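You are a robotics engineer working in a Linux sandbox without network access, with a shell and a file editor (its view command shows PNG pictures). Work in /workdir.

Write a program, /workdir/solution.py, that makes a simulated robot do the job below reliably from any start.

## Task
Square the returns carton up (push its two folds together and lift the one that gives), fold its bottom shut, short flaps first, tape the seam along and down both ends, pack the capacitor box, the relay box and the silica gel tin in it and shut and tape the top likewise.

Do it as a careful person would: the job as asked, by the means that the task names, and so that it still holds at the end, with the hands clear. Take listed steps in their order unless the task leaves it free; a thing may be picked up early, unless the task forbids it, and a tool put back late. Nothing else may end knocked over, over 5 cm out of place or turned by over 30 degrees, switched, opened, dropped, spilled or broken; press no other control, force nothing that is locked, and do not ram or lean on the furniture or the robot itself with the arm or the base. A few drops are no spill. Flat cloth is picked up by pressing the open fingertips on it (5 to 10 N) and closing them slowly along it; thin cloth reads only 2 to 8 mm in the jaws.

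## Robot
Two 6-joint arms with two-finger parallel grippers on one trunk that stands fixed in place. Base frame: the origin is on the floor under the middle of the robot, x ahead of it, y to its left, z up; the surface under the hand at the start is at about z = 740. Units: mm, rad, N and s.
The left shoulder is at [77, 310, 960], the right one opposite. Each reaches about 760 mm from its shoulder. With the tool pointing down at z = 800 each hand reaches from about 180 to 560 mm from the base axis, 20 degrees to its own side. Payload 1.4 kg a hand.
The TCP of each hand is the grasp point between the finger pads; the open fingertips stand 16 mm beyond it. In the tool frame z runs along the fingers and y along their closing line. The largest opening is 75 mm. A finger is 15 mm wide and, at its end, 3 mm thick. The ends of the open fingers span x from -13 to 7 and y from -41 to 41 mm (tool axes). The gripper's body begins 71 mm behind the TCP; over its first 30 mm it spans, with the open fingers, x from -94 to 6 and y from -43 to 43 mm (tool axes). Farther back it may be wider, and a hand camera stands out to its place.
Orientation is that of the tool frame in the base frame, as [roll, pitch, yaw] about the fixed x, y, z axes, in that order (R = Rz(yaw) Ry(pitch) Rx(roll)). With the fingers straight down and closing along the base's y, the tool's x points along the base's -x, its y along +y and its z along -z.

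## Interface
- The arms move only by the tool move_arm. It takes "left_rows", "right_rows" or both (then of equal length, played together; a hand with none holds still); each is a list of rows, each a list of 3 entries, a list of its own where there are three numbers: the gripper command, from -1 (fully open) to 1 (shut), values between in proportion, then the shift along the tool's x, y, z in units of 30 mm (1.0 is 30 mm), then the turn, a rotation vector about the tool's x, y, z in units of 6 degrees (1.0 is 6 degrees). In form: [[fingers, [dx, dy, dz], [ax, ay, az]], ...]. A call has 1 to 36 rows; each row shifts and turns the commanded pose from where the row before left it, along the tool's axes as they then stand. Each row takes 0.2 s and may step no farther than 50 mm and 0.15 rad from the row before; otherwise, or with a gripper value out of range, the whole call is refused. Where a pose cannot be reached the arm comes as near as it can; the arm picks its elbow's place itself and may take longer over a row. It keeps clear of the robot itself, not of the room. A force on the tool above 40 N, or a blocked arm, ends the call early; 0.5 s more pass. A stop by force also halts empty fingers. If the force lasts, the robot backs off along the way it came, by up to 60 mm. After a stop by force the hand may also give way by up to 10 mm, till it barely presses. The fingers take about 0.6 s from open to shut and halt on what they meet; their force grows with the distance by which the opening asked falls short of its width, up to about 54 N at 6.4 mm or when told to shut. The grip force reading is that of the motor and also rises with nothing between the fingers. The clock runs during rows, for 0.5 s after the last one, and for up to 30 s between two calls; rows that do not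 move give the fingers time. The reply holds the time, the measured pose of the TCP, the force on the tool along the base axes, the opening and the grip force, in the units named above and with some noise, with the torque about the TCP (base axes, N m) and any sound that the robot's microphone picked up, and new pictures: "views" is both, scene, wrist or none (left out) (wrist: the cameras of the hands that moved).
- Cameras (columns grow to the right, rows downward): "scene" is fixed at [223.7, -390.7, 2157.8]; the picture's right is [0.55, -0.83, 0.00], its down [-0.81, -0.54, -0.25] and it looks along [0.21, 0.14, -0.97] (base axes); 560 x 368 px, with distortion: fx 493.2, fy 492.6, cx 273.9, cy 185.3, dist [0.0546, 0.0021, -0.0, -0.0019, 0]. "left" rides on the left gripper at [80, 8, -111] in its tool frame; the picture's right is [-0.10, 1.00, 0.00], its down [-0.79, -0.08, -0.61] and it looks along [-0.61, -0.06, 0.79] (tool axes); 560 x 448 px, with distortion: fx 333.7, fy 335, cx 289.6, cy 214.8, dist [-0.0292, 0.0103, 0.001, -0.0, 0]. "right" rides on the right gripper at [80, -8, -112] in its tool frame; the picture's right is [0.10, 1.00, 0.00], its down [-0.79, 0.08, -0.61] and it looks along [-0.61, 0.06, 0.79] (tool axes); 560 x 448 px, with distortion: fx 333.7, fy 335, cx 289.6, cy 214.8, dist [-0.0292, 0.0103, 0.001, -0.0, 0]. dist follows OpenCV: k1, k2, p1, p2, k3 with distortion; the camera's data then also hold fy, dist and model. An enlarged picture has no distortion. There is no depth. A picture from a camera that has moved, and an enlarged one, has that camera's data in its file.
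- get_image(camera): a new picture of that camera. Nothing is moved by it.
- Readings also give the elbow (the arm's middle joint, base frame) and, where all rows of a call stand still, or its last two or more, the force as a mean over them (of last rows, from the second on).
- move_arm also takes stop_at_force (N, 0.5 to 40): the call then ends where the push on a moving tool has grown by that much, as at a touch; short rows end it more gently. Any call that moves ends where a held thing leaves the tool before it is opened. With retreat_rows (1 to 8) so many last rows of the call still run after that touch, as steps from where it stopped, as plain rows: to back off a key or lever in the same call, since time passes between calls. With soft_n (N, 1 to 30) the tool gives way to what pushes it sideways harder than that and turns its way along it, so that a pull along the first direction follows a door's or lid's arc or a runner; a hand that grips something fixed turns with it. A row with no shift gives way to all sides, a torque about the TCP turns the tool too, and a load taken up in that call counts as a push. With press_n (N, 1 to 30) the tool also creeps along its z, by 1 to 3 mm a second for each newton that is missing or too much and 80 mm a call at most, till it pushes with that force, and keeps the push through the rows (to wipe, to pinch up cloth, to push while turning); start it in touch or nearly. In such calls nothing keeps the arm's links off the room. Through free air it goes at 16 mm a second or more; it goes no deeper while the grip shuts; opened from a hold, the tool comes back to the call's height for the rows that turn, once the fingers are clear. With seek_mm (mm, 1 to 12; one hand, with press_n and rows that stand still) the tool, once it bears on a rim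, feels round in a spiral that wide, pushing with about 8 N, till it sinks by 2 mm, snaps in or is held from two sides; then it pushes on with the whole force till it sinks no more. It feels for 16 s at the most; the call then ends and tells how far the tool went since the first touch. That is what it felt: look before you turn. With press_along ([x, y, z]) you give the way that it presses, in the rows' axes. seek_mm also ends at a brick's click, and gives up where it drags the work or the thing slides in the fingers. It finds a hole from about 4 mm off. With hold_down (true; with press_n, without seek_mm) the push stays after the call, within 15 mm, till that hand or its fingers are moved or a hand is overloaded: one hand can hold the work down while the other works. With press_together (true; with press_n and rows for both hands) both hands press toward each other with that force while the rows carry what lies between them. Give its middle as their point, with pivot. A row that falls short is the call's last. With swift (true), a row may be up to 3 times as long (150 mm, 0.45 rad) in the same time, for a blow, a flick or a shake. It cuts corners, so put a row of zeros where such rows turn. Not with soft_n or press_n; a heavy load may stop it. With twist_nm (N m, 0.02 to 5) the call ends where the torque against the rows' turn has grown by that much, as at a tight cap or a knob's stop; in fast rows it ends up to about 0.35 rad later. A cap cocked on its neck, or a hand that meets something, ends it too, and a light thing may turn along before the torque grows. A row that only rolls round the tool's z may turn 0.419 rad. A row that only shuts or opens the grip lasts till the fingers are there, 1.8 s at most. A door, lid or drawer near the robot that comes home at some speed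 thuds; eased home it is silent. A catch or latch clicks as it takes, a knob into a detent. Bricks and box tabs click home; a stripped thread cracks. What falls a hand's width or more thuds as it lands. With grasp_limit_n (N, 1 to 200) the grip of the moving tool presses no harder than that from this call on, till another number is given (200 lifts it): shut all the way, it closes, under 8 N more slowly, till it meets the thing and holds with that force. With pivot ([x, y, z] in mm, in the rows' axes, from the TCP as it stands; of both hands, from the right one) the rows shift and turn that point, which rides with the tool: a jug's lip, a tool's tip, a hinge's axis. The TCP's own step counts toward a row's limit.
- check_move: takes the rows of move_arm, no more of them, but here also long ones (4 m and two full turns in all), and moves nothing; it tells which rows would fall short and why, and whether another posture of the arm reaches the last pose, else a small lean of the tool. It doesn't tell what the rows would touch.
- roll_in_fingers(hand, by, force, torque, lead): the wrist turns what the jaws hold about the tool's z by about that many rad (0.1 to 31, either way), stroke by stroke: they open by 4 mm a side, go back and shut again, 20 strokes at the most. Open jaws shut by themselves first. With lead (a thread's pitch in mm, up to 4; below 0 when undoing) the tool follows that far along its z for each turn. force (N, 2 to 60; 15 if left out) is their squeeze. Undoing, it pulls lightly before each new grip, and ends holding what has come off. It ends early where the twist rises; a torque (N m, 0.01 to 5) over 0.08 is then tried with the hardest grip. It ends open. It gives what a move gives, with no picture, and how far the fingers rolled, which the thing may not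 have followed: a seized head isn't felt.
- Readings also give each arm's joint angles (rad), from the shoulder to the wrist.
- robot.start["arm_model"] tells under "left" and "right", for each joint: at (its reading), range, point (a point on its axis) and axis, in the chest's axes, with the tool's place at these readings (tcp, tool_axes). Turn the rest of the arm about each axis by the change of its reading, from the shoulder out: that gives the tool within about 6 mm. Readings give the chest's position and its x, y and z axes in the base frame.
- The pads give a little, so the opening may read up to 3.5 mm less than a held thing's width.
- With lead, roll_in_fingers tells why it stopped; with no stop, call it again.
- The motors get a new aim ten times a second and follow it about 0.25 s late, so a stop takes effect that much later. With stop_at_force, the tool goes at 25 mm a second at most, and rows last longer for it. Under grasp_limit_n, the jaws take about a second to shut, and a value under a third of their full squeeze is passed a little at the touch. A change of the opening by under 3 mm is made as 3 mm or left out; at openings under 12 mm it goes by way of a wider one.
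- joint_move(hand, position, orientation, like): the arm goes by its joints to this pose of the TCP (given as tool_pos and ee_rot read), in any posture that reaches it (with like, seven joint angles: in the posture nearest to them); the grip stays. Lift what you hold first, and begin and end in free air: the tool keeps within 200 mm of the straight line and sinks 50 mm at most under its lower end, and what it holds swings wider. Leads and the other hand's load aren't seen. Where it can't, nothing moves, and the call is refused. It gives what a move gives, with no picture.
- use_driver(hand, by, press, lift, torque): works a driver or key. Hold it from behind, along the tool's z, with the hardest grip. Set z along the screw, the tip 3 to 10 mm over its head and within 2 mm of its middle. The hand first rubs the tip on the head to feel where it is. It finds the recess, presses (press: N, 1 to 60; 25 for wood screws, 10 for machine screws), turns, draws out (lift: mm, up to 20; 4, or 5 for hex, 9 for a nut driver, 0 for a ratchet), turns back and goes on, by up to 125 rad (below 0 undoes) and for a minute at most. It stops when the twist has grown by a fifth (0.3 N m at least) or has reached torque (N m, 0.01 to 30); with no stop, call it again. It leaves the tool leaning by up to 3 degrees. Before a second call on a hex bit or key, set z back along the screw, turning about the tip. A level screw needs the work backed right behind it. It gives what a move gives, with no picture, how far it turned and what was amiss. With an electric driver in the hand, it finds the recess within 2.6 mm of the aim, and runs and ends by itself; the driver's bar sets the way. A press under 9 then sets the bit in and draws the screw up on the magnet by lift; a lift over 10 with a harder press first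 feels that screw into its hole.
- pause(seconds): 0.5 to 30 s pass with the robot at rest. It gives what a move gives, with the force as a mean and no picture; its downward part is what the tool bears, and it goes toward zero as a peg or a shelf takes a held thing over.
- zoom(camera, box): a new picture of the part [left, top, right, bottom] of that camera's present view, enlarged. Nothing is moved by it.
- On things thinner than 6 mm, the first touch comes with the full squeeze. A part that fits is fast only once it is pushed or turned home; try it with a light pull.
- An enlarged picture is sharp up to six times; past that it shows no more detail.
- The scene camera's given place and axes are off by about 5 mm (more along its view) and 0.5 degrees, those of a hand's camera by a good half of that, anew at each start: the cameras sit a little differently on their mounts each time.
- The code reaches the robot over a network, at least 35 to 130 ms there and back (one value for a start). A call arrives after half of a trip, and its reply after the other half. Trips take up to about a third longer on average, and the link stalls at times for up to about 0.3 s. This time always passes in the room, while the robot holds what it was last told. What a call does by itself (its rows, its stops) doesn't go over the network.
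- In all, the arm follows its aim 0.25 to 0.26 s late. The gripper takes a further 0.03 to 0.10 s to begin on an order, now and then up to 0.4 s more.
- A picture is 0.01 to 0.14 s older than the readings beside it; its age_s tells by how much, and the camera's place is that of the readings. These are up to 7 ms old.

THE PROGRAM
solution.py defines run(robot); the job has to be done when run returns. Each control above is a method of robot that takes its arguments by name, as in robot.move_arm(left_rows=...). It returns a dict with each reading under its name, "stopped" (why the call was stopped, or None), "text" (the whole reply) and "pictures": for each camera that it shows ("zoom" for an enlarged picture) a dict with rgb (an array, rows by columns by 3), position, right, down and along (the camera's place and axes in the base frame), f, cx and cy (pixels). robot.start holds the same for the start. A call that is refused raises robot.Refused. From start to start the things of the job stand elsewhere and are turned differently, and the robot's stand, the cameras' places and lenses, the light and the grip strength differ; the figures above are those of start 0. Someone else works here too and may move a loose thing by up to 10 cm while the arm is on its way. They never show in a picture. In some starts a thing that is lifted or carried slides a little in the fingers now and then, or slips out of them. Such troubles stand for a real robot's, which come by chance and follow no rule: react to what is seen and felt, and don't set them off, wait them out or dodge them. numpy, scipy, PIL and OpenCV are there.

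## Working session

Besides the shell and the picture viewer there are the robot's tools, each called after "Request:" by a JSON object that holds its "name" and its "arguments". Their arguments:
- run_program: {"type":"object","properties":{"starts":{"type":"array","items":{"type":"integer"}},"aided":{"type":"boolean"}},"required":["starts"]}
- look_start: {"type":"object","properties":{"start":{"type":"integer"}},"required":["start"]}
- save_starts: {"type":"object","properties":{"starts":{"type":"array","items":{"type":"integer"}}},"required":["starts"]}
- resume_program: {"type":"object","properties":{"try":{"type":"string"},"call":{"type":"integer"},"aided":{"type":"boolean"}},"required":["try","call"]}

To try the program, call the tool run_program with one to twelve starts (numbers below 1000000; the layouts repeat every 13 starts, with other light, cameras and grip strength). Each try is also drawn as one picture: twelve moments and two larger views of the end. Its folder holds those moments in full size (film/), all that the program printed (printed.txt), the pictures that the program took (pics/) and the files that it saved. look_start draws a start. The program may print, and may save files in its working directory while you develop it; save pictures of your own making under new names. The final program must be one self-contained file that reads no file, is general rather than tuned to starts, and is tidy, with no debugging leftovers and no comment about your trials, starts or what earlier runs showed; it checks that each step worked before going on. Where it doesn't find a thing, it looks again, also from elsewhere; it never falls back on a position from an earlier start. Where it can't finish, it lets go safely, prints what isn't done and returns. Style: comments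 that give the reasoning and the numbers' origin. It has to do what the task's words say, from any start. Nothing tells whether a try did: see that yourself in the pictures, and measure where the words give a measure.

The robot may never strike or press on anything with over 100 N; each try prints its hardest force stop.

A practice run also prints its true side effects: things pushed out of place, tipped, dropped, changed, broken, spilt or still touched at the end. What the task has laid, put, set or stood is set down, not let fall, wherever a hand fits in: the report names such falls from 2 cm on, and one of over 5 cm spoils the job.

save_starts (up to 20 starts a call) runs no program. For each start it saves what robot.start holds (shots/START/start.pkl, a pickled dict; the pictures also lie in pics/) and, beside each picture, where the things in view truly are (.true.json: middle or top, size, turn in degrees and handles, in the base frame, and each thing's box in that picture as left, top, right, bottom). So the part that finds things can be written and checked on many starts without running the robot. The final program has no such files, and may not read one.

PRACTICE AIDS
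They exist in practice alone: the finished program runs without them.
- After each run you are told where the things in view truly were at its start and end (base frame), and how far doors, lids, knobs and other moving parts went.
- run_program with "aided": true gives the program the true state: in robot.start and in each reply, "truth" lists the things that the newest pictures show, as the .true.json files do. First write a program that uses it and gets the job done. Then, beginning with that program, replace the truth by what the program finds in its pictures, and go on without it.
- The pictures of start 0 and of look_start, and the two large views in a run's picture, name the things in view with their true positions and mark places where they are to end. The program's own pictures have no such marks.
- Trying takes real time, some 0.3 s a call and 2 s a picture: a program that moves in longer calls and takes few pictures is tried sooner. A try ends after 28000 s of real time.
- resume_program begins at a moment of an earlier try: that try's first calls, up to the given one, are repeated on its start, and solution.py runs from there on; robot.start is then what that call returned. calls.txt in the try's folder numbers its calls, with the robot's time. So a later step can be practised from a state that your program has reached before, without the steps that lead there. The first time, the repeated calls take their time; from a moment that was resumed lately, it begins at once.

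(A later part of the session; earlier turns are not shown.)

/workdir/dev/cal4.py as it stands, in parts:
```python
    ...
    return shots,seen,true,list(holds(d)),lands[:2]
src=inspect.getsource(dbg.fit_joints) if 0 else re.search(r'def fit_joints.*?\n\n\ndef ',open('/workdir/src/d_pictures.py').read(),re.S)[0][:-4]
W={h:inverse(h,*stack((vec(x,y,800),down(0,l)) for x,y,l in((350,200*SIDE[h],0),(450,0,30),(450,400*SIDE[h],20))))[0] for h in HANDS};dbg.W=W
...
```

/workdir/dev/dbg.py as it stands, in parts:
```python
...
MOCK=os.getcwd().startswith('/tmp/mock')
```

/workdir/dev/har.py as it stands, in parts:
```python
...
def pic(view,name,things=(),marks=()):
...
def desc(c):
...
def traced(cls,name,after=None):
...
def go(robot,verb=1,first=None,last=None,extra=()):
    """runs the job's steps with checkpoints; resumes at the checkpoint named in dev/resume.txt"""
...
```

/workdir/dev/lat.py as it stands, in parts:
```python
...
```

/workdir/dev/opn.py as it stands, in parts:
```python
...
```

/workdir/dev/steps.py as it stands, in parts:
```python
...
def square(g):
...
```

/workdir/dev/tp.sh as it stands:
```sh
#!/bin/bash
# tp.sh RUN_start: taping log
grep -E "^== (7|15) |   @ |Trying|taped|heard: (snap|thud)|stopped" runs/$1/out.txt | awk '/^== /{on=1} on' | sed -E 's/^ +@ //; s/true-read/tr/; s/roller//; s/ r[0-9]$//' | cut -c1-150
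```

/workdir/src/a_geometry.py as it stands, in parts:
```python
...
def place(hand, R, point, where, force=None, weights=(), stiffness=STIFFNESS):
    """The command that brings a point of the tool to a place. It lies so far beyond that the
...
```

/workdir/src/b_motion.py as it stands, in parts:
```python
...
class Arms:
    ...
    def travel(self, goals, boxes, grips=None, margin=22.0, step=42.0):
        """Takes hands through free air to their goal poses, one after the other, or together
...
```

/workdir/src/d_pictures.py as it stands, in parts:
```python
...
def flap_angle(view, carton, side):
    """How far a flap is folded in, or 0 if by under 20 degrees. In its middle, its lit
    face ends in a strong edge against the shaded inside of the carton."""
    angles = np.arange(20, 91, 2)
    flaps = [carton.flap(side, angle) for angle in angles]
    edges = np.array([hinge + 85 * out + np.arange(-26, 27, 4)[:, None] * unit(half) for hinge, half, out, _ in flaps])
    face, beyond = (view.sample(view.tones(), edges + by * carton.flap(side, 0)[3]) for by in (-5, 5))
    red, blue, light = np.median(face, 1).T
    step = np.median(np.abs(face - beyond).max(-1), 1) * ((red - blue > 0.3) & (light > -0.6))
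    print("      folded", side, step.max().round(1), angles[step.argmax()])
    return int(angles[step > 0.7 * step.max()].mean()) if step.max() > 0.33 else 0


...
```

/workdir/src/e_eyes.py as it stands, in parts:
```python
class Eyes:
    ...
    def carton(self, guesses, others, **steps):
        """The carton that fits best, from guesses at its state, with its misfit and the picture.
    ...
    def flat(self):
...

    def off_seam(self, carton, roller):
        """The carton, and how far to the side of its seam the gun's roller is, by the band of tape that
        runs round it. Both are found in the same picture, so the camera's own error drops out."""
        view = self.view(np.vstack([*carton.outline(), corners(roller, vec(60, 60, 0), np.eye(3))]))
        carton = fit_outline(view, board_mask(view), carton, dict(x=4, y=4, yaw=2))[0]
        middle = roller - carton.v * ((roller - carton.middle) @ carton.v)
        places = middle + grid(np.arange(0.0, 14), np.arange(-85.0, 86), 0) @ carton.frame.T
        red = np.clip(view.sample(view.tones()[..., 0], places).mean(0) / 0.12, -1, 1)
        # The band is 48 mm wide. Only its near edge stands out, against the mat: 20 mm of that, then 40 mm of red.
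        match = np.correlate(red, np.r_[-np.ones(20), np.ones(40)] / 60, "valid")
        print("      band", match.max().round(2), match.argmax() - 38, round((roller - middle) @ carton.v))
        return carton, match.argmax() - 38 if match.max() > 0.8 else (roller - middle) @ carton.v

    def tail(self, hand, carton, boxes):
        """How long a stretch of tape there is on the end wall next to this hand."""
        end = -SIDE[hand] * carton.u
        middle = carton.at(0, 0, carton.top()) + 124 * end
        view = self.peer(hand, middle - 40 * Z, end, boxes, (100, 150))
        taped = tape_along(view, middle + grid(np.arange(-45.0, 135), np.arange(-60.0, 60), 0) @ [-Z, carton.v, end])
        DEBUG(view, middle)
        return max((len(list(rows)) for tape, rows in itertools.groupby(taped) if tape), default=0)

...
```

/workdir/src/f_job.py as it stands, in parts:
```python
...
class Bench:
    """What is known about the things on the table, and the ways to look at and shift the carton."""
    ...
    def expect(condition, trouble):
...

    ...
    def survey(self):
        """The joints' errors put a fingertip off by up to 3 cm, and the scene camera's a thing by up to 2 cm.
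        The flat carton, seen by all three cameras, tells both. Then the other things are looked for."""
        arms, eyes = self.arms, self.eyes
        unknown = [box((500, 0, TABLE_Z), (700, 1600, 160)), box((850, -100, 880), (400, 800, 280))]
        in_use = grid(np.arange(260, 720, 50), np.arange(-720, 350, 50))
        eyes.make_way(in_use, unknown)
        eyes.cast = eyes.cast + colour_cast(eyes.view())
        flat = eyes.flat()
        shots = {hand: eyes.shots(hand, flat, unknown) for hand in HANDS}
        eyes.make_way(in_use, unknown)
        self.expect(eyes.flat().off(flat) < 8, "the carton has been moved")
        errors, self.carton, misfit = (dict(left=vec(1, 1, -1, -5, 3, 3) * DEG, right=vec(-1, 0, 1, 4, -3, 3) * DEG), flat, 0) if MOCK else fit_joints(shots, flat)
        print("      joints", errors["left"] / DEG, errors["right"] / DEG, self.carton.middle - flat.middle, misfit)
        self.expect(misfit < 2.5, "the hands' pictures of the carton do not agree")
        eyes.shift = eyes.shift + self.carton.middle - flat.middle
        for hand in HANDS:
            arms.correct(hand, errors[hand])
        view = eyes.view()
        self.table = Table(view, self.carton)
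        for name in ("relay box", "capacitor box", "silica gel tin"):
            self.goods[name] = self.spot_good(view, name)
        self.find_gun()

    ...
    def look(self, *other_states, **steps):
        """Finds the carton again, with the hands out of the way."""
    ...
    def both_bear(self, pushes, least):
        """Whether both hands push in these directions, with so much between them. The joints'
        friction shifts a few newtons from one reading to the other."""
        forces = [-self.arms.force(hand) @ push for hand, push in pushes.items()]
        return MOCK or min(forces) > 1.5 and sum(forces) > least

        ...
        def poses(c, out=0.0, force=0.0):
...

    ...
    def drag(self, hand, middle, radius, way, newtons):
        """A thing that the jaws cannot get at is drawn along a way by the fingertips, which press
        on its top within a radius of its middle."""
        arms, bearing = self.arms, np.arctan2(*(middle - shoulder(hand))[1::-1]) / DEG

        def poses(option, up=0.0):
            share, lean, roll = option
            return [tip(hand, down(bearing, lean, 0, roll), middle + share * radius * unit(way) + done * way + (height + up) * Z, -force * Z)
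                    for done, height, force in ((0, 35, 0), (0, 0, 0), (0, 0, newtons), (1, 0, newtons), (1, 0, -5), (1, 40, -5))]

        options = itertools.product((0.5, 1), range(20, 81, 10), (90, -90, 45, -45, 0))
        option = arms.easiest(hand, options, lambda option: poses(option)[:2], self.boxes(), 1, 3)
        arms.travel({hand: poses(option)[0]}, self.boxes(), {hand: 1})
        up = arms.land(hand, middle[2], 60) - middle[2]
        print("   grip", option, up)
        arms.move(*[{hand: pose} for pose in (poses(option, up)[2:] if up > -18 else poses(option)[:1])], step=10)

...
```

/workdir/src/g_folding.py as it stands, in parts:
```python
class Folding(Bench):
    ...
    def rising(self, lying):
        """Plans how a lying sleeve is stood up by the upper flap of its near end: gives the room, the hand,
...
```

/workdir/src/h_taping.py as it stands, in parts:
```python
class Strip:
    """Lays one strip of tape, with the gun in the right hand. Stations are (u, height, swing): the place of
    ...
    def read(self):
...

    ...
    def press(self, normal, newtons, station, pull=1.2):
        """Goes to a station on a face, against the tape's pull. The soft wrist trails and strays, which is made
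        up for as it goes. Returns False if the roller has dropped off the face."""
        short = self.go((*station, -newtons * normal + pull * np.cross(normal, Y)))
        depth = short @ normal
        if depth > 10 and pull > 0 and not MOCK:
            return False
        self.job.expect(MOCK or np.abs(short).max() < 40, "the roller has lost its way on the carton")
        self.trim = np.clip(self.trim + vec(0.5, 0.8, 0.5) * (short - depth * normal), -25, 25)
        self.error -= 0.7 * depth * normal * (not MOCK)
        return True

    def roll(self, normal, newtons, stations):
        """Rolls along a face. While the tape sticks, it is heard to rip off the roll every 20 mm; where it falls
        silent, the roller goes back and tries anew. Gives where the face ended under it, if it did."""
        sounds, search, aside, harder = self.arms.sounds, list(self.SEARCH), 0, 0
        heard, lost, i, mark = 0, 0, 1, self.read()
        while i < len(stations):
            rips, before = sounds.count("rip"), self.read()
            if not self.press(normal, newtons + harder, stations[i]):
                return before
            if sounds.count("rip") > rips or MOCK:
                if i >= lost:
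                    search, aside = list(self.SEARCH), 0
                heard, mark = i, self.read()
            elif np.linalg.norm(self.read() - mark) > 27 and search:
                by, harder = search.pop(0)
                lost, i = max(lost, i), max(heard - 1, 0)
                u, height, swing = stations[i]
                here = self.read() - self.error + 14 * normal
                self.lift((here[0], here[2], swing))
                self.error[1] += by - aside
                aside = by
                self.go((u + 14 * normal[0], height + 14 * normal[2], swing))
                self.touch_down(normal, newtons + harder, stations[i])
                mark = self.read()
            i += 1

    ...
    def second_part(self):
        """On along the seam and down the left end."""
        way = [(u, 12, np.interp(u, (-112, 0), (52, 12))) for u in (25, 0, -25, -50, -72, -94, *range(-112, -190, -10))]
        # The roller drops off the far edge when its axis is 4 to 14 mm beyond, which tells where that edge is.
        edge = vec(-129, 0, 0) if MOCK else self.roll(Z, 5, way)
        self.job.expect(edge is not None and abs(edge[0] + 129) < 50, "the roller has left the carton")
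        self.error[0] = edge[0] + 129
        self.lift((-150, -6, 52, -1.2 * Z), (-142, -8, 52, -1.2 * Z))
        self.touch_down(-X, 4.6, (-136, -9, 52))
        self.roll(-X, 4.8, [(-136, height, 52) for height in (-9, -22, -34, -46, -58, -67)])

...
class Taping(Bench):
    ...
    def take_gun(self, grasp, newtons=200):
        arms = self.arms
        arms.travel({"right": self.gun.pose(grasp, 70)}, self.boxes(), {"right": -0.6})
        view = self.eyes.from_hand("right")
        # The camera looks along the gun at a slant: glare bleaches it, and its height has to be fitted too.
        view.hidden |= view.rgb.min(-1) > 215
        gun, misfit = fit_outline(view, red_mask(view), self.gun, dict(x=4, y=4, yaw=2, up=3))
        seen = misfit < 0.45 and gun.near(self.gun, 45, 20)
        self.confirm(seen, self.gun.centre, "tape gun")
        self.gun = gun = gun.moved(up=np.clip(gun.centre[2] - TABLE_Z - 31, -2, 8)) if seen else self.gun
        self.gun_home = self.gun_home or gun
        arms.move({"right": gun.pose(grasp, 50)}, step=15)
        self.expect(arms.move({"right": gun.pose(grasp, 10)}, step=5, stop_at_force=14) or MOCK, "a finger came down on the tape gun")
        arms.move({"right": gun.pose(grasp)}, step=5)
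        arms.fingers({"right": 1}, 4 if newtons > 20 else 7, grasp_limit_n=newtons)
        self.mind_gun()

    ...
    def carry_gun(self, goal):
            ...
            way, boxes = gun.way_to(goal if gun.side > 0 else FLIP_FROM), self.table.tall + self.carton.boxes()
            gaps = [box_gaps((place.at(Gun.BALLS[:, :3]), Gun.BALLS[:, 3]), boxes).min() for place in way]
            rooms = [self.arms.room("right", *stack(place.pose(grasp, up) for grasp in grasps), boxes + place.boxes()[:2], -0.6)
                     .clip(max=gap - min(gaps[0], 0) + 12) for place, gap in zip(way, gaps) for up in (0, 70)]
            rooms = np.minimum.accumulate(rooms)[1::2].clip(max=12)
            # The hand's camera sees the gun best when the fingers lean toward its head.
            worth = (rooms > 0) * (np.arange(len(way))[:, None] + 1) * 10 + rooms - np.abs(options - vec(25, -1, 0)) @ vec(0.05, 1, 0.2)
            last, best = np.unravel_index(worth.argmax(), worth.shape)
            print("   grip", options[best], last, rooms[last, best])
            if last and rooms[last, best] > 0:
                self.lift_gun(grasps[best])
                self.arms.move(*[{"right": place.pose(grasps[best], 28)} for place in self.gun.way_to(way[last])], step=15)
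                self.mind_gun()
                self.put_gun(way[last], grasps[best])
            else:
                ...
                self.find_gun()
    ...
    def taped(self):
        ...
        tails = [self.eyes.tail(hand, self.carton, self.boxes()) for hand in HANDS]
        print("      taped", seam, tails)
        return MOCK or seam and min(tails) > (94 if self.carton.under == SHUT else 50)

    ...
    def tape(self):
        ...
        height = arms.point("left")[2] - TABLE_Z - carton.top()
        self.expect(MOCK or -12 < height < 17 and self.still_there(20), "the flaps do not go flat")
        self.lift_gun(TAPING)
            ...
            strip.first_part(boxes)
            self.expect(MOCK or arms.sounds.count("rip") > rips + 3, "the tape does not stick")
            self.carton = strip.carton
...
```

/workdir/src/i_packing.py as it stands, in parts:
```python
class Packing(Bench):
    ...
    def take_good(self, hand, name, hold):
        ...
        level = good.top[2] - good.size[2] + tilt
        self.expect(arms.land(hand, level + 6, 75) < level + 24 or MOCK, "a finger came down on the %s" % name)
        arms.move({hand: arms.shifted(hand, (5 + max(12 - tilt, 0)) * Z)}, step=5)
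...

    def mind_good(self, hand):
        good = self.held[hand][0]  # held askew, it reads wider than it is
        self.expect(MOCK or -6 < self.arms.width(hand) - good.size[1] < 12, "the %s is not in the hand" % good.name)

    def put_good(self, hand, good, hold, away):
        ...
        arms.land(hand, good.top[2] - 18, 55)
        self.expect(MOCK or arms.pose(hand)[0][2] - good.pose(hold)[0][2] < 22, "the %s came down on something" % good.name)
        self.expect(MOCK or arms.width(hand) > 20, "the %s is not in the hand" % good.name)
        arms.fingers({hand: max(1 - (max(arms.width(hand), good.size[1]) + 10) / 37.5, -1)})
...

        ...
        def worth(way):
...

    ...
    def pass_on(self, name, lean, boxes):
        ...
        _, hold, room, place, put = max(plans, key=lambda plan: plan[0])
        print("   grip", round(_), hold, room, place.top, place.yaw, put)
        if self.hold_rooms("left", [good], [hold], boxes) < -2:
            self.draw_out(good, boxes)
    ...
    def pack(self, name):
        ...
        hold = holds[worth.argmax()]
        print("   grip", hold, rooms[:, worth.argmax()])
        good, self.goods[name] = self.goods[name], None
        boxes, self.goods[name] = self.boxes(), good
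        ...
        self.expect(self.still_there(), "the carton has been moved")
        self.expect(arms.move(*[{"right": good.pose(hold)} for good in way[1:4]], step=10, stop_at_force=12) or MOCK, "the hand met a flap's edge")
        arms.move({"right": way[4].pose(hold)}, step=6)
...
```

```bash
cd /workdir; cat src/g_folding.py
```

```text
class Folding(Bench):
    """Squares the carton up, folds its flaps and turns it over."""

    def square_up(self):
        if self.carton.skew < 35:
            goal = self.opening_spot()

            def will_do(flat):
                room, slants = self.opening_room(flat)
                return slants and (flat.off(goal) < 18 or room > 7 and self.rising(self.opened(flat))[0] > 2)

            self.shove(goal, will_do)
            flat = self.carton
            self.lift_fold(min(24 + 2 * self.trial, 29))
            self.look(flat, skew=8)
        self.expect(self.carton.skew >= 35, "the carton's fold did not give")

    @staticmethod
    def opened(flat):
        x, y, _ = -68 * flat.u - 8 * flat.v
        return flat.moved(x=x, y=y).but(skew=70)

    def opening_room(self, flat):
        """The room for opening the flat carton where it lies, and the left hand's lean and slant."""
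        arms, others = self.arms, self.others()
        landings = np.array([flat.at(u, 0, 0) for u in (-235, -215, 215, 235)])
        bare = min(self.gap(landings).min() - 8, self.gap(flat.rim() - 15 * flat.u).min() + 14)
        if bare < 5 or abs(flat.yaw - 5) > 27:
            return min(bare, 0), None
        right = arms.least_room("right", [tip("right", down(flat.yaw, lean, side), flat.at(u, 0, height)) for u, height, lean, side in (
            (230, 10, 10, -10), (140, 20, 10, -10), (110, 140, 24, -15), (-50, 145, 32, -15))], others, 1)
        ways = list(itertools.product((5, 15, 25, 35), (-33, -42)))
        poses = [stack(tip("left", down(flat.yaw, lean, min(side, slant)), flat.at(u, 0, 8)) for lean, side in ways)
                 for u, slant in ((-245, 0), (-200, 0), (-228, -48))]
        # In an arm that is nearly stretched, the joints' friction reads as a large force and stops the push.
        rooms = np.min([arms.room("left", *pose, others, 1) for pose in poses] + [100 * inverse("left", *poses[1])[1] - 14], 0)
        best = np.argmax(np.minimum(rooms, 16))
        return min(bare, right, rooms[best]), ways[best]

    def opening_spot(self):
        """A place near the work spot where the flat carton can be opened, even if it lies 2 cm off, and then stood up."""
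        spots = []
        for yaw in (2, 12, 20, -8):
            flats = [self.carton.but(x=x, y=y, yaw=yaw) for y in range(-420, -119, 20)
                     for x in np.arange(max(360, self.table.near + 70), 501, 20)]
            rooms = np.float32([min(self.opening_room(flat)[0], 14) for flat in flats]).reshape(16, -1)
            scores = (rooms + cv2.erode(rooms, np.ones((3, 3)))).ravel()
            scores -= [0.03 * np.linalg.norm(self.opened(flat).middle[:2] - FOLD_SPOTS[0, :2]) for flat in flats]
            for i in np.argsort(-scores)[:6]:
                spots.append((scores[i] + min(self.rising(self.opened(flats[i]).moved(x=-12, y=-12))[0], 6), flats[i]))
            score, spot = max(spots, key=lambda spot: spot[0])
            if score > 30:
                break
        return spot

    def lift_fold(self, hardest):
        """The left fingertip stands against the left fold. The right one pushes the other fold toward
        it and lifts. The walls buckle under some 20 N, and that fold swings up on its 170 mm wall."""
        arms, flat, u = self.arms, self.carton, self.carton.u
        ajar = flat.skew > 11  # after a go that was broken off; it then needs no hard push
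        start, pad, push = flat.skew if ajar else 2.0, vec(-3, 5, 6), hardest
        left = flat.at(-141 - 85 * np.cos(start * DEG), 0, 1)
        right = flat.at(310 - 85 * np.cos(start * DEG), 0, 0)  # where that fold would lie if it were flat
        lean, side = self.opening_room(flat)[1]

        def poses(angle, force=None, inward=0.0, out=0.0, up=0.0):
            if force is None:  # the toggle's push falls off quickly as the wall rises
                force = np.interp(angle, (6.5, 9.2, 9.9, 10.5, 12, 15, 20, 30, 45, 75), (13, 16, *push * vec(1, 0.85, 0.7, 0.55, 0.4), 8, 5.5, 3))
            fold = (inward + 170 * (1 - np.cos(angle * DEG))) * -u + (4 + 168 * np.sin(angle * DEG)) * Z
            # The right finger overhangs a little: it then bears on the upper wall, which buckles soonest.
            R = down(flat.yaw, np.interp(angle, (10, 90), (10, 32)), np.interp(angle, (10, 60), (-10, -15)))
            held = down(flat.yaw, lean, np.interp(angle, (60, 105), (side, -48)))
            stand = 0.85 * force * u - max(3.5, 0.3 * force) * (up == 0) * Z
            soft = STIFFNESS + np.clip(force / 10 - 0.8, 0, 1) * (HARD_STIFFNESS - STIFFNESS)
            return {"left": place("left", held, FINGERTIP, left - out * u + up * Z, stand, (), soft),
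                    "right": place("right", R, pad, right + fold + out * u + up * Z, -force * unit(410 * u + fold), (), soft)}

        def swing(angles, step=12):
            """Along its finger the left arm is so stiff that a few millimetres make 30 N, and the tip's
            reading drifts by that much as load and slant change. So its aim follows that reading."""
            finger = arms.pose("left")[1][:, 2]
            left[:] += finger * (finger @ (arms.point("left") - left))
            return arms.move(*[poses(max(angle, start)) for angle in angles], step=step)

        def buckle():
            """How soft the arms are depends on their posture, so the push is raised until it reads right."""
            nonlocal push
            for _ in range(4):
                if not swing((9.9, 9.9), 3):
                    return False
                short = hardest - u @ (arms.force("right") - arms.force("left")) / 2
                if short < 1 or push > 37 or before - span() > 25:
                    break
                push += min(1.2 * short, 5)
            return True

        def span():
            return np.linalg.norm(arms.point("right", pad) - arms.point("left"))

        arms.travel(poses(2, 0, up=22), self.boxes(), dict(left=1, right=1))
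        self.expect(self.still_there(), "the carton has been moved")
        left[2] += arms.land("left", TABLE_Z) - TABLE_Z
        right[2] += arms.land("right", TABLE_Z) - TABLE_Z
        # The slanted left finger would dig into the mat if it slid, so the carton is pushed up to it.
        arms.move(poses(start, 0), poses(start, 3, 20), poses(start, 5, 38), poses(start, 5 if ajar else 11, 38), step=5, settle=3)
        gave, before = ajar or self.both_bear(dict(left=u, right=-u), 7.5), span()
        left[:] = arms.point("left")
        right += u * ((arms.point("right", pad) - right) @ u + 170 * (1 - np.cos(start * DEG)))
        # The folds of a carton that has not opened stay as far apart; at 40 degrees they are 23 mm closer.
        gave = (gave and (ajar or swing((6.5, 9.2), 3) and buckle())
                and swing((*np.arange(10.5, 21, 1.5), *range(22, 41, 3))) and (ajar or 11 < before - span() < 45))
        # A crease springs back by a good third of its bend, so the walls are taken well beyond square.
        if (gave or MOCK) and all(swing(range(angle, angle + 13, 3)) for angle in range(46, 107, 15)):
            arms.wait(8)
            for angle in (113, 93):
                swing(range(angle, angle - 20, -4), 10)
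            arms.move({"left": arms.shifted("left", -20 * u + 25 * Z), "right": arms.shifted("right", 70 * u + 10 * Z)}, step=10)
            self.carton = self.opened(flat)
        else:
            # The fingertips draw back level at first, or the left one would lift its fold.
            for out, up in ((20, 2), (25, 40)):
                arms.move({h: (p - (out + 20 * (h == "right")) * SIDE[h] * u + up * Z, R) for h in HANDS for p, R in [arms.pose(h)]}, step=6)

    def take_flaps(self, grips):
        """Pinches flaps of the working end ({hand: arguments of Carton.pinch})."""
        arms = self.arms
        arms.travel({h: self.carton.pinch(*grip, back=60) for h, grip in grips.items()},
                    self.boxes(), dict.fromkeys(grips, -0.5))
        self.expect(self.still_there(), "the carton has been moved")
        self.expect(arms.move({h: self.carton.pinch(*grip) for h, grip in grips.items()}, step=12), "a finger met a flap's edge")
        arms.fingers(dict.fromkeys(grips, 1), 4, grasp_limit_n=45)
        self.mind_flaps(grips)

    def mind_flaps(self, hands):
        self.expect(all(1 < self.arms.width(hand) < 8 for hand in hands), "a flap is not in the jaws")

    def read_flaps(self, *sides):
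        view = self.look(skew=4)
        for side in sides:
            self.carton = self.carton.bent(side, flap_angle(view, self.carton, side))

    def leave_flaps(self, carton, grips):
        self.mind_flaps(grips)
        self.arms.grip.update(dict.fromkeys(grips, 0.2))
        for back in (0, 65):
            self.arms.move({h: carton.pinch(*grip, back=back) for h, grip in grips.items()}, step=15, settle=2)

    def pinch_rooms(self, hand, grips, stages):
        """The room for each of some grips on one flap, the least over stages (carton, back)."""
        side = grips[0][0]
        return np.min([self.arms.room(hand, *stack(c.pinch(*grip, back=back) for grip in grips), self.others() + c.boxes(side),
                                      0, pinched=[c.flap_box(side)]) for c, back in stages], 0)

    def twist(self, farthest):
        """Takes the open sleeve by both short flaps and draws them past each other, to bend its creases
        beyond square. On the way it is carried to the work spot, just clear of the table."""
        arms, now = self.arms, self.carton
        square = self.free_spot(now.but(skew=90))
        twisted = self.free_spot(now.but(skew=farthest), FOLD_SPOTS + vec(0, 0, 0.3 * (90 - farthest)), 4)
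        there, back = now.way_to(twisted, 6), twisted.way_to(square, 5)
        stages = [(now, 60), *((c, 0) for c in there + back), (square, 65)]
        grips = {}
        # A flap may be bent outward by up to 24 degrees, which eases the wrist, and it still springs back.
        for hand, side in (("left", LEFT), ("right", RIGHT)):
            options = list(itertools.product([side], (0, -25, 25, 45), range(-60, 46, 15), (1, -1), (0, -12, -24)))
            rooms = self.pinch_rooms(hand, options, stages)
            if rooms.max() < -2:
                self.bring(FOLD_SPOTS)
                raise Trouble("the short flaps were out of reach")
            grips[hand] = options[np.argmax(np.minimum(rooms, 12) - np.abs(options) @ vec(0, 0.03, 0.03, 0, 0.2))]
            print("   grip", grips[hand], rooms.max())

        def poses(carton, up=5.0):
            return {h: (p + up * Z, R) for h in HANDS for p, R in [carton.pinch(*grips[h])]}

        self.take_flaps(grips)
        arms.move(*map(poses, there), step=12, swing=0.07)
        arms.wait(1 if farthest == 90 else 15)
        arms.move(*map(poses, back), poses(square, 0), step=12, swing=0.07)
        self.carton = square
        self.leave_flaps(square, grips)
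        self.look(now, skew=8)

    def true_up(self):
        """The creases spring back by some 35 degrees. A sleeve that is left askew by over 15 degrees
        collapses when its flaps are pushed. A shove would shear it, so it is also shifted by its flaps."""
        askew = 90 - self.carton.skew
        if abs(askew) > 9 + 2 * self.trial:
            self.twist(90 + np.sign(askew) * (38 + 3 * self.trial) + askew / 4)
        elif not self.stands_at(self.carton, FOLD_SPOTS):
            self.twist(90)
        self.expect(abs(self.carton.skew - 90) < 9 + 2 * self.trial, "the carton does not stay square")

    def rising(self, lying):
        """Plans how a lying sleeve is stood up by the upper flap of its near end: gives the room, the hand,
        its grip and the way. The far lower edge slides in until the weight is over it, and is then the pivot."""
        upright = self.free_spot(lying.but(pitch=90, skew=max(lying.skew, 70)))
        edge = lying.but(pitch=45).outline()[..., 2].argmin()
        start, end = (c.outline().reshape(-1, 3)[edge] for c in (lying, upright))
        way = []
        for pitch in (0, 12, 24, 36, 48, 58, 68, 78, 87):
            t = min(pitch / 58, 1)
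            c = lying.moved(pitch=pitch, yaw=t * (upright.yaw - lying.yaw), skew=t * (upright.skew - lying.skew))
            x, y, _ = start + t * (end - start) - c.outline().reshape(-1, 3)[edge]
            # The flap bends a little on the way, which spares the wrist a third of the turn.
            way.append(c.moved(x=x, y=y).bent(FAR, np.interp(pitch, (0, 12, 75, 87), (-15, -5, 7, 19))))
        grips = list(itertools.product([FAR], range(-75, 76, 25), range(-60, 61, 15), (1, -1)))
        rooms = np.array([np.minimum(self.pinch_rooms(hand, [(*grip, -15) for grip in grips], [(lying, 60), (lying, 0)]),
                                     self.pinch_rooms(hand, grips, [(c, 0) for c in way[2::2]] + [(way[-1], 65)])) for hand in HANDS])
        # Held in the middle and straight on, the carton is least inclined to twist. After a failure, other grips get a chance.
        worth = np.minimum(2 * rooms, 11 + rooms / 2).clip(max=22) - np.abs(grips) @ vec(0, 0.07, 0.08, 0)
        hand, grip = np.unravel_index(np.argmax(worth + 2 * self.trial * self.arms.random.random(worth.shape)), worth.shape)
        return rooms[hand, grip], HANDS[hand], grips[grip], way

    def stand_up(self):
        if self.carton.pitch > 45:
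            return
        self.square_up()
        self.shove(self.free_spot(self.carton, FOLD_SPOTS + 25 * X), lambda lying: self.rising(lying)[0] > -2)
        lying = self.carton
        room, hand, grip, way = self.rising(lying)
        print("   grip", hand, grip, room)
        self.eyes.make_way(np.array([c.outline() for c in way]), self.boxes(), [OTHER[hand]])
        self.take_flaps({hand: (*grip, -15)})
        # Carried a little high, the lower edge slides without catching on the mat.
        poses = [c.pinch(*grip) for c in (*way[1:], way[-1])]
        self.arms.move(*[{hand: (p + up * Z, R)} for (p, R), up in zip(poses, (3, 8, 12, 12, 12, 12, 10, 6, 0))], step=15)
        self.carton = way[-1].but(pitch=90, flaps=OPEN)
        self.leave_flaps(way[-1], {hand: grip})
        self.look(lying, skew=8)
        self.expect(self.carton.pitch > 45, "the carton did not stand up")

    def place_for_folding(self):
        if self.carton.under == OPEN and not any(self.carton.flaps[1::2]):
            self.true_up()
        else:
            self.bring(FOLD_SPOTS)

    def fingertip_on(self, hand, carton, side, alongs, stages, squarely=6):
        """Chooses how a fingertip pushes a flap, 65 mm from its hinge and preferably at the first of some
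        places along it. Gives the poses for that: by the flap's angle, the tip's distance outside it, its
        lift and its force."""
        def pose(stance, angle, off, up=0.0, force=0.0):
            heading, lean, tilt, along = stance
            hinge, half, out, normal = carton.flap(side, angle)
            return tip(hand, down(carton.yaw + heading, lean, tilt),
                       hinge + 65 * out - off * normal + np.multiply.outer(along, unit(half)) + up * Z, force * normal if force else None)

        options = vec(*itertools.product(range(-120, 106, 15), range(-3, 79, 9), range(-36, 37, 9), alongs))
        rooms = np.min([self.arms.room(hand, *pose(options.T, *stage), self.others() + carton.bent(side, stage[0]).boxes(), 1,
                                       self.arms.balls(OTHER[hand])) for stage in stages], 0)
        # The flat side of a finger holds on the board, whereas its narrow edge slips.
        edgewise, _, square = np.abs(carton.flap(side, stages[1][0])[3] @ pose(options.T, 0, 0)[1]).T
        best = np.argmax(np.minimum(rooms, 12) - 8 * edgewise + squarely * np.minimum(square, 0.9) - 0.1 * np.abs(options[:, 3] - alongs[0]))
        print("   grip", hand, side, options[best], rooms[best].round(), edgewise[best].round(2), square[best].round(2))
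        return functools.partial(pose, options[best])

    def flare(self):
        """Standing the carton up leaves the far flap leaning in, and a few degrees of that block the short
        flaps. The right hand holds the near flap, and the left fingertip pushes the far one out."""
        arms, carton = self.arms, self.carton
        grips = list(itertools.product([NEAR], (0, 25, 50), range(-45, 46, 15), (1, -1), (0, -8)))
        rooms = self.pinch_rooms("right", grips, [(carton, 60), (carton, 0)])
        grip = grips[np.argmax(np.minimum(rooms, 15) - np.abs(grips) @ vec(0, 0.02, 0.03, 0, 0.3))]
        self.eyes.make_way(carton.outline(), self.boxes(), ["left"])
        self.take_flaps({"right": grip})
        p, R = carton.pinch(*grip)
        pose = self.fingertip_on("left", carton, FAR, (40, 55, 25), ((0, -38, 48), (0, -38), (0, -13), (-26, -13)))

        def poses(angle, off, up=0.0, force=0.0):
            return {"left": pose(angle, off, up, -force), "right": place("right", R, 0 * Z, p, -force * carton.v - 2 * Z)}

        arms.travel({"left": pose(0, -38, 48)}, self.boxes(), {"left": 1})
        self.expect(arms.move(poses(0, -38), poses(0, -3), poses(-13, -3, 0, 4), poses(-26, -3, 0, 6), step=8, settle=8), "a finger met a flap's edge")
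        arms.move(poses(-5, -3), poses(0, -38), poses(0, -38, 48), step=12)
        self.leave_flaps(carton, {"right": grip})
        self.carton = carton.bent(FAR, -2)
        self.look(skew=5)

    def fold_short_flaps(self):
        """A fingertip on each short flap pushes it in beyond square, so that it stays nearly shut.
        Pushing off the middle, toward the sharp corners, squares a skewed carton on the way."""
        if self.carton.flaps == OPEN:
            self.place_for_folding()
            self.flare()
        self.place_for_folding()
        arms, carton = self.arms, self.carton
        # Over the goods there is room for 115 degrees: the flap's edge then comes down to 64 mm.
        farthest = 115 if carton.under == SHUT else 125
        aside = np.clip(0.7 * (90 - carton.skew), -19, 19)

        @functools.cache
        def state(angle):
            return carton.but(skew=np.interp(angle, (0, 25), (carton.skew, 90))).bent(LEFT, angle).bent(RIGHT, angle)

        def pose(hand, stance, angle, off=3.0):
            heading, tilt, slant = stance
            hinge, half, out, normal = state(angle).flap(LEFT if hand == "left" else RIGHT)
            R = turn(carton.v, -SIDE[hand] * slant * DEG) @ turn(carton.u, tilt * DEG) @ down(carton.yaw - heading * SIDE[hand])
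            return tip(hand, R, hinge + 66 * out - off * normal + aside * unit(half))

        def stance(hand, headings, slants, stages):
            other_half = box(carton.at(200 * SIDE[hand], 0, 300), (400, 600, 600), carton.frame)
            return vec(*arms.easiest(hand, itertools.product(headings, (10, 20, 0, 30), slants),
                                     lambda stance: [pose(hand, stance, *stage) for stage in stages],
                                     self.others() + state(farthest).boxes() + [other_half], 1, 12))

        # Squeezed from end to end, the sleeve shears unless the fingertips hold on the flaps, as only
        # their flat sides do. From 55 degrees on the flaps brace it, and the hands turn to fit in it.
        first = {h: stance(h, (0, 15), (30, 40, 20), ((0, 45), (0,), (30,), (55,))) for h in HANDS}
        last = {h: stance(h, (60, 75, 90, 45, 105, 30), (20, 10, 30, 40), ((65, 30), (90,), (farthest,))) for h in HANDS}

        def poses(angle, off=3.0, turned=1.0):
            return {h: pose(h, first[h] + turned * (last[h] - first[h]), angle, off) for h in HANDS}

        print("   grip", first, last, [round(arms.least_room(h, [poses(a, 3, np.interp(a, (55, 95), (0, 1)))[h] for a in range(0, farthest + 1, 5)], self.others() + state(farthest).boxes(), 1)) for h in HANDS])
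        arms.travel(poses(0, 45, 0), self.boxes(), dict(left=1, right=1))
        self.expect(self.still_there(), "the carton has been moved")
        way = [poses(angle, turned=np.interp(angle, (55, 95), (0, 1))) for angle in np.linspace(0, farthest, 14)]
        self.expect(arms.move(*way, step=7), "a short flap is blocked")
        arms.wait(20)
        arms.move(*[poses(angle) for angle in np.linspace(farthest, 65, 5)], poses(65, 30), step=12)
        self.carton = state(75)
        self.read_flaps(LEFT, RIGHT)
        self.expect(min(self.carton.flaps[1::2]) > 45, "a short flap stands open")
        self.carton = self.carton.bent(LEFT, 75).bent(RIGHT, 75)

    def fold_long_flap(self, side):
        """The left hand takes a long flap by its corner, with the fingers along it, and bends it in. For the
        first one, the right hand holds the short flaps down meanwhile, or their edges would block it.
        From 69 degrees on the lower jaw would meet the wall, and a push no longer slides the light carton.
        So the right fingertip takes over and holds the flap flat; let go, it rests at about 50 degrees."""
        if self.trial:
            self.read_flaps(side)
        if self.carton.flaps[side] > 44:
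            return
        self.bring(FOLD_SPOTS)
        arms, carton, s = self.arms, self.carton, 1 if side == FAR else -1
        grip, held = (side, 103 * s, -74 * s, -s), carton.bent(LEFT, 88).bent(RIGHT, 88).bent(side, 69)

        def bend(*angles):
            way = [{"left": carton.bent(side, max(angle, carton.flaps[side])).pinch(*grip)} for angle in angles]
            self.expect(arms.move(*way, step=12), "a long flap is blocked")

        def back_of_fingers(heading, height):
            # Leaning by 39 degrees, the fingers' sloping backs lie level across both flaps.
            R = down(carton.yaw + heading, 39, 0, 180)
            return place("right", R, vec(-53, 0, -25), carton.at(0, -38, carton.top() - 6 + height))

        self.take_flaps({"left": grip})
        if side == FAR and carton.flaps[FAR] < 25:
            swept = [carton.bent(FAR, angle).flap_box(FAR) for angle in (0, 16, 32, 48)]
            heading = arms.easiest("right", range(92, 50, -6), lambda o: [back_of_fingers(o, up) for up in (48, -12)],
                                   self.others() + swept, 1, 15)
            arms.travel({"right": back_of_fingers(heading, 48)}, self.boxes(), {"right": 1})
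            arms.move({"right": back_of_fingers(heading, -12)}, step=7)
            bend(*range(0, 49, 8))
            arms.move({"right": back_of_fingers(heading, 45)}, step=10)
        else:
            bend(*range(0, 49, 8))
        bend(55, 62, 69)
        self.carton = held.bent(side, 27)
        pose = self.fingertip_on("right", held, side, (-25 * s, -5 * s), ((69, 40), (69, 13), (90, 13), (90, 13, 60)), 40)
        arms.travel({"right": pose(69, 40)}, self.others() + held.boxes(), {"right": 1})
        # The fingertip has to bear the flap before the jaws leave it, or they would drag the carton along.
        arms.move({"right": pose(69, 3)}, {"right": pose(74, 1, force=6.5)}, step=5, settle=3)
        self.leave_flaps(held.bent(side, 62), {"left": grip})
        arms.move(*[{"right": pose(angle, 1, force=7)} for angle in (80, 86, 92)], step=4, settle=2)
        arms.wait(12)
        p, R = arms.pose("right")
        arms.move(*[{"right": (p + up * Z + s * out * carton.v, R)} for up, out in ((0, 0), (25, 4), (70, 25))], step=10)
        self.carton = held.bent(side, 52)
        self.read_flaps(side)
        self.expect(self.carton.flaps[side] > 44 - self.trial, "a long flap stands open")

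    def tip_over(self):
        """Lifts the carton between two fingertips, which press its end walls toward the open end.
        Its weight swings that end toward the robot and up. Upside down, it is taken off the middle
        of those walls, so as to fall the right way; it then hangs some 30 degrees short of upright.
        It is set on its lowest edge and rolled down flat."""
        arms, before = self.arms, self.carton
        after = self.free_spot(before.but(pitch=90))
        aside = 18 if before.pitch < 0 else 4
        start, end = (c.middle + c.axes @ vec(aside / np.tan(c.skew * DEG), aside, 34) for c in (before, after))
        end, edge = end - 6 * Z, after.at(0, -89, -6)
        rolling = [edge + turn(after.u, back * DEG) @ (end - edge) for back in np.linspace(14 + 1.8 * aside, 0, 5)]
        clear = 12 + np.linalg.norm((before.outline() - start) @ np.c_[before.v, Z], axis=-1).max()
        first, last = (vec(x, y, TABLE_Z + clear) for x, y, _ in (start, rolling[0]))
        way = [*((first + t * (last - first), t) for t in np.linspace(0, 1, 5)), *((where, 1) for where in rolling)]
        stages = [(start, 0, 24), (start, 0, 0), *((where, t, 0) for where, t in way[::2]), (end, 1, 0), (end, 1, 28)]

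        def frame(t):
            return turn(Z, t * (after.yaw - before.yaw) * DEG) @ before.frame

        def pose(hand, stance, where, t, out, force=0.0):
            heading, slant, by, at_last = stance
            R = frame(t) @ turn(X, (at_last + (1 - t) * by) * DEG) @ turn(Y, -SIDE[hand] * slant * DEG) @ down(90 + heading)
            inward = SIDE[hand] * frame(t)[:, 0]
            return tip(hand, R, where - (124 + out) * inward, force * inward if force else None)

        def room(hand, options, where, t, out):
            boxes = self.others() + (before.boxes() if where is start else [box(where, (248, 400, 400), frame(t))])
            return arms.room(hand, *pose(hand, options.T, where, t, out), boxes, 1)

        # The flat side of a finger holds best on the board, and the more the wrists turn along, the less the tips have to slip.
        options = vec(*itertools.product(range(0, 360, 20), (26, 38, 50), (0, 30, 60, 90), range(-30, 46, 15)))
        headings, slants, turns, _ = options.T
        worth = 0.05 * (np.minimum(turns, 60 - before.pitch) - np.abs(wrap(headings, 180))) - 0.02 * slants
        stances = {h: options[np.argmax(np.min([room(h, options, *stage) for stage in stages], 0).clip(max=12) + worth)] for h in HANDS}
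        print("   grip", stances, [min(room(h, stances[h][None], *stage)[0] for stage in stages).round() for h in HANDS])

        def poses(*stage):
            return {h: pose(h, stances[h], *stage) for h in HANDS}

        arms.travel(poses(*stages[0]), self.boxes(), dict(left=1, right=1))
        self.expect(self.still_there(), "the carton has been moved")
        arms.move(poses(start, 0, 4), poses(start, 0, 0, 8), step=6, settle=3)
        self.expect(self.both_bear(dict(left=before.u, right=-before.u), 7), "the fingertips missed the carton")
        arms.move(*[poses(*stage, 0, 8) for stage in way[:5]], step=10, swing=0.07, settle=3)
        arms.move(*[poses(*stage, 0, 8) for stage in way[5:]], step=8, settle=2)
        arms.move(poses(end, 1, 10), poses(*stages[-1]), step=5)
        self.carton = after

    def turn_over(self):
        if self.carton.flaps == SHUT:
            self.carton = self.carton.but(pitch=-90, flaps=OPEN, under=SHUT)
        for _ in range(4):
            pitch = pitch_of(self.look(), self.carton)
            if pitch != self.carton.pitch:
                self.carton = self.carton.but(pitch=pitch)
                self.look()
            if pitch == 90:
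                return
            self.bring(FOLD_SPOTS)
            self.tip_over()
        raise Trouble("the carton did not turn over")
```

```bash
cd /workdir; cat dev/mock.py dev/mocks.sh dev/sub.py | cut -c1-300; grep -n "band\|taped\|folded\|joints\|grip" dev/lat.py dev/opn.py dev/tp.py dev/tp.sh | cut -c1-200
```

```text
import sys,pickle,os,glob,importlib.util
sys.path.insert(0,'/workdir/dev')
import lib
from lib import *
class Mock:
    """kinematic stand-in: catches reach and collision warnings before a real try"""
    def __init__(s,start,run=None,clock=None):
        s.start=pickle.load(open(f'/workdir/shots/{start}/start.pkl','rb'))
        import json
        s.truth=json.load(open(f'/workdir/shots/{start}/pics/000_scene.true.json'))
        if isinstance(s.truth,dict):s.truth=s.truth['things']
        for t in s.truth:
            if t['name'].endswith('left wall'):t['now']=10
        if run:
            f=open(glob.glob(f'/workdir/runs/{run:03d}_*')[0]+'/log.pkl','rb')
            try:
                while True:
                    r=pickle.load(f)[-1]
                    if r['clock']<=clock+.3:s.start.update(r)
            except EOFError:pass
        s.r={k:v for k,v in s.start.items() if k!='pictures'};s.r['text']='';s.r['stopped']=None
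    def move_arm(s,**k):
        r=dict(s.r);r['stopped']='force' if 'stop_at_force' in k else None
        for h in H:
            p=A(*r[h+'_tool_pos']);R=Ro.from_euler('xyz',r[h+'_ee_rot']).as_matrix()
            rows=k.get(h+'_rows',[])
            if 'stop_at_force' in k:rows=rows[:len(rows)//2]
            for g,d,a in rows:
                assert np.linalg.norm(d)*30<=50 and np.linalg.norm(a)*6*D<=.15,(d,a)
                p=p+R@A(*d)*30;R=R@Ro.from_rotvec(A(*a)*6*D).as_matrix()
            if rows:r[h+'_grip_width']=max(37.5*(1-g),float(os.environ.get('W',3)))
            r[h+'_tool_pos']=p;r[h+'_ee_rot']=Ro.from_matrix(R).as_euler('xyz')
        r['clock']+=.5+.2*max(len(k.get(h+'_rows',[])) for h in H);s.r=r;return r
    def check_move(s,**k):return {'truth':s.truth,'text':''}
    def pause(s,**k):return s.r
    def get_image(s,camera):return {'pictures':{camera:s.start['pictures'][camera]}}
    def zoom(s,camera,box):return {'pictures':{'zoom':s.start['pictures'][camera]}}
    def joint_move(s,hand,position,orientation,**k):
        s.r=dict(s.r);s.r[hand+'_tool_pos']=position;s.r[hand+'_ee_rot']=orientation;return s.r
if __name__=='__main__':
    d='/tmp/mock'+os.environ.get('M','');os.makedirs(d,exist_ok=True);os.chdir(d)
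    sp=importlib.util.spec_from_file_location('sol','/workdir/solution.py');m=importlib.util.module_from_spec(sp);sp.loader.exec_module(m)
    a=sys.argv[1:]
    try:m.run(Mock(int(a[0]),*([int(a[1]),float(a[2])] if len(a)>1 else [])))
    finally:
        sys.stdout=sys.__stdout__;L=open('out.txt').read().split('\n');last=''
        for l in L:
            if l.startswith(('WARN','COLL','!')):print(l.replace('np.float64','')[:120],'  after',last[:20])
            elif not l.startswith('   S'):last=l
        print('mock end',L[-3][:30] if len(L)>2 else '')
#!/bin/bash
# mocks.sh RUN STEP starts... : dry runs from checkpoints
export OMP_NUM_THREADS=1; r=$1; k=$2; shift 2
for s in "$@"; do ( M=$s CK=/workdir/runs/${r}_start$s/ck_$k.pkl python3 /workdir/dev/mock.py ${LAST:-6} > /tmp/mock_$s.log 2>&1 ) & done; wait
for s in "$@"; do echo "--- $s"; grep -E "${G:-Trying|GAVE|FAILED|DONE}" /tmp/mock$s/out.txt | uniq | cut -c1-200 | sed 's/np.float64//g'; grep -E "${W:-reach|Error}" /tmp/mock_$s.log | head -8 | cut -c1-130; done
def sub(f,a,b):
    f='/workdir/src/'+f if '/' not in f else f
    s=open(f).read();assert s.count(a)==1,(f,a,s.count(a));open(f,'w').write(s.replace(a,b))
def cut(f,a,b,new):
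    f='/workdir/src/'+f if '/' not in f else f
    s=open(f).read();i=s.index(a);j=s.index(b,i) if b else len(s);open(f,'w').write(s[:i]+new+s[j:])
dev/tp.sh:3:grep -E "^== (7|15) |   @ |Trying|taped|heard: (snap|thud)|stopped" runs/$1/out.txt | awk '/^== /{on=1} on' | sed -E 's/^ +@ //; s/true-read/tr/; s/roller//; s/ r[0-9]$//' | cut -c1-150
```

```bash
cd /workdir; cp -r src /tmp/src_before_clean; cat > /tmp/e1.py <<'EOF'
import sys,re;sys.path.insert(0,'dev');from sub import *
sub('e_eyes.py','''        print("      band", match.max().round(2), match.argmax() - 38, round((roller - middle) @ carton.v))\n''','')
sub('e_eyes.py','''        DEBUG(view, middle)\n''','')
sub('d_pictures.py','''    print("      folded", side, step.max().round(1), angles[step.argmax()])\n''','')
sub('f_job.py','''(dict(left=vec(1, 1, -1, -5, 3, 3) * DEG, right=vec(-1, 0, 1, 4, -3, 3) * DEG), flat, 0) if MOCK else fit_joints''','fit_joints')
sub('f_job.py','''        print("      joints", errors["left"] / DEG, errors["right"] / DEG, self.carton.middle - flat.middle, misfit)\n''','')
sub('f_job.py','return MOCK or min(forces)','return min(forces)')
sub('f_job.py','''        print("   grip", option, up)\n''','')
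sub('g_folding.py','if (gave or MOCK) and all','if gave and all')
sub('g_folding.py','''            print("   grip", grips[hand], rooms.max())\n''','')
sub('g_folding.py','''        room, hand, grip, way = self.rising(lying)
        print("   grip", hand, grip, room)\n''','''        _, hand, grip, way = self.rising(lying)\n''')
sub('g_folding.py','''        print("   grip", hand, side, options[best], rooms[best].round(), edgewise[best].round(2), square[best].round(2))\n''','')
cut('g_folding.py','        print("   grip", first, last','        arms.travel(poses(0, 45, 0)','')
cut('g_folding.py','        print("   grip", stances','\n        def poses(*stage):','')
sub('h_taping.py','pull > 0 and not MOCK:','pull > 0:')
sub('h_taping.py','expect(MOCK or np.abs(short)','expect(np.abs(short)')
sub('h_taping.py',' * normal * (not MOCK)',' * normal')
sub('h_taping.py','> rips or MOCK:','> rips:')
sub('h_taping.py','edge = vec(-129, 0, 0) if MOCK else self.roll','edge = self.roll')
sub('h_taping.py','stop_at_force=14) or MOCK,','stop_at_force=14),')
sub('h_taping.py','''            print("   grip", options[best], last, rooms[last, best])\n''','')
sub('h_taping.py','''        print("      taped", seam, tails)
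        return MOCK or seam''','''        return seam''')
sub('h_taping.py','expect(MOCK or -12','expect(-12')
sub('h_taping.py','expect(MOCK or arms.sounds','expect(arms.sounds')
sub('i_packing.py','level + 24 or MOCK,','level + 24,')
sub('i_packing.py','expect(MOCK or -6','expect(-6')
sub('i_packing.py','expect(MOCK or arms.pose','expect(arms.pose')
sub('i_packing.py','expect(MOCK or arms.width','expect(arms.width')
sub('i_packing.py','''        print("   grip", round(_), hold, room, place.top, place.yaw, put)\n''','')
sub('i_packing.py','''        print("   grip", hold, rooms[:, worth.argmax()])\n''','')
sub('i_packing.py','stop_at_force=12) or MOCK,','stop_at_force=12),')
EOF
python3 /tmp/e1.py; grep -n "MOCK\|DEBUG\|print" src/*.py
cat >> dev/har.py <<'EOF'

# ---- logs that used to be prints in the program
def _wrapf(name,after):
    f=getattr(dbg,name)
    def g(*a,**k):
        r=f(*a,**k);after(r,a);return r
    setattr(dbg,name,g)
if MOCK:
    dbg.fit_joints=lambda shots,flat:(dict(left=vec(1,1,-1,-5,3,3)*DEG,right=vec(-1,0,1,4,-3,3)*DEG),flat,0)
    _exp=Bench.expect
    def _mexp(c,t):
        if not any(w in t for w in('finger came','lost its way','go flat','not stick','not in the hand','came down on','met a flap','not cover')):_exp(c,t)
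    Bench.expect=staticmethod(_mexp);Bench.both_bear=lambda *a:True
    def _mpress(s,normal,newtons,station,pull=1.2):
        s.go((*station,-newtons*normal+pull*np.cross(normal,Y)));s.arms.sounds.append('rip');return station[0]>-140 or normal[2]==0
    Strip.press=_mpress
_wrapf('fit_joints',lambda r,a:print('      joints',r[0]['left']/DEG,r[0]['right']/DEG,r[1].middle-a[1].middle,r[2]))
_wrapf('flap_angle',lambda r,a:print('      folded',a[2],r))
_wrapf('seam_taped',lambda r,a:print('      taped seam',r))
_wrapf('tape_along',lambda r,a:MOCK or pic(a[0],'tip'))
traced(Eyes,'tail',lambda s,r,a:print('      taped tail',a[0],r))
traced(Eyes,'off_seam',lambda s,r,a:print('      band',r[1],round((a[1]-r[0].middle)@r[0].v)))
traced(Bench,'find_gun',lambda s,r,a:print('      gun',desc(s.gun),s.gun.side))
_mg=match_gun
def _mg2(view):
    r=_mg(view);print('      match_gun',desc(r[0]),r[0].side,round(r[1],2));return r
dbg.match_gun=_mg2
for _n in('take_good','take_flaps'):
    def _pre(f):
        def g(s,*a):print('   grip',f.__name__,*a);return f(s,*a)
        return g
    setattr(Job,_n,_pre(getattr(Job,_n)))
EOF
cat > dev/build.sh <<'EOF'
#!/bin/bash
cd /workdir; cat src/head.txt src/*.py > solution.py; python3 -c "import ast;ast.parse(open('solution.py').read())"; wc solution.py
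EOF
chmod +x dev/build.sh
cat > src/head.txt <<'EOF'
"""Squares up a flat carton, shuts and tapes its bottom, packs three goods in it, and shuts and tapes its top.

The arms are soft and their readings are off by centimetres. So the job begins by measuring the joints'
errors with the cameras, and a force is made by commanding a pose as far beyond a thing as the joints yield.
Every step looks before it acts and checks its outcome. One that fails is tried again from a fresh look.
"""
EOF
dev/wrap.sh "last=9"; export OMP_NUM_THREADS=1; python3 dev/ck.py 102 129 9; time dev/mocks.sh 102 5 128 131
```

```text
src/j_job.py:71:                print("Trying to %s: %s." % (name, trouble))
src/j_job.py:85:    print("Not done: %s." % ", ".join(undone) if undone else "The carton is packed and taped.")
call 331 clock 660.2 ['331 661.1 s check_move\n']
--- 128
WARN reach right -0.03 [ 83.4   2.3 122.  -20.4 -56.3 -40.8]   after      @ [-142,12,52] 
WARN reach right -0.0 [ 82.1   1.  124.1 -21.3 -56.2 -42.9]   after      @ [-142,-8,52] 
WARN reach right 0.01 [ 81.3   0.5 124.9 -20.9 -59.2 -47.9]   after      @ [-136,-9,52] 
WARN reach right 0.01 [ 81.3   1.1 126.  -22.4 -59.1 -47.3]   after      @ [-136,-9,52] 
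WARN reach right 0.01 [ 81.3   2.4 127.8 -25.5 -59.  -46.8]   after      @ [-136,-22,52]
WARN reach right 0.01 [ 81.3   3.8 129.5 -28.5 -59.  -46.8]   after      @ [-136,-34,52]
WARN reach right 0.01 [ 81.3   5.3 131.  -31.5 -59.  -46.8]   after      @ [-136,-46,52]
WARN reach right 0.01 [ 81.3   6.8 132.2 -34.2 -59.  -46.8]   after      @ [-136,-58,52]
--- 131
WARN reach right -0.03 [ 83.4   2.3 122.  -20.4 -56.3 -40.8]   after      @ [-142,12,52] 
WARN reach right -0.0 [ 82.1   1.  124.1 -21.3 -56.2 -42.9]   after      @ [-142,-8,52] 
WARN reach right 0.01 [ 81.3   0.5 124.9 -20.9 -59.2 -47.9]   after      @ [-136,-9,52] 
WARN reach right 0.01 [ 81.3   1.1 126.  -22.4 -59.1 -47.3]   after      @ [-136,-9,52] 
WARN reach right 0.01 [ 81.3   2.4 127.8 -25.5 -59.  -46.8]   after      @ [-136,-22,52]
WARN reach right 0.01 [ 81.3   3.8 129.5 -28.5 -59.  -46.8]   after      @ [-136,-34,52]
WARN reach right 0.01 [ 81.3   5.3 131.  -31.5 -59.  -46.8]   after      @ [-136,-46,52]
WARN reach right 0.01 [ 81.3   6.8 132.2 -34.2 -59.  -46.8]   after      @ [-136,-58,52]
real	0m38.364s
user	1m12.590s
sys	0m1.897s
```

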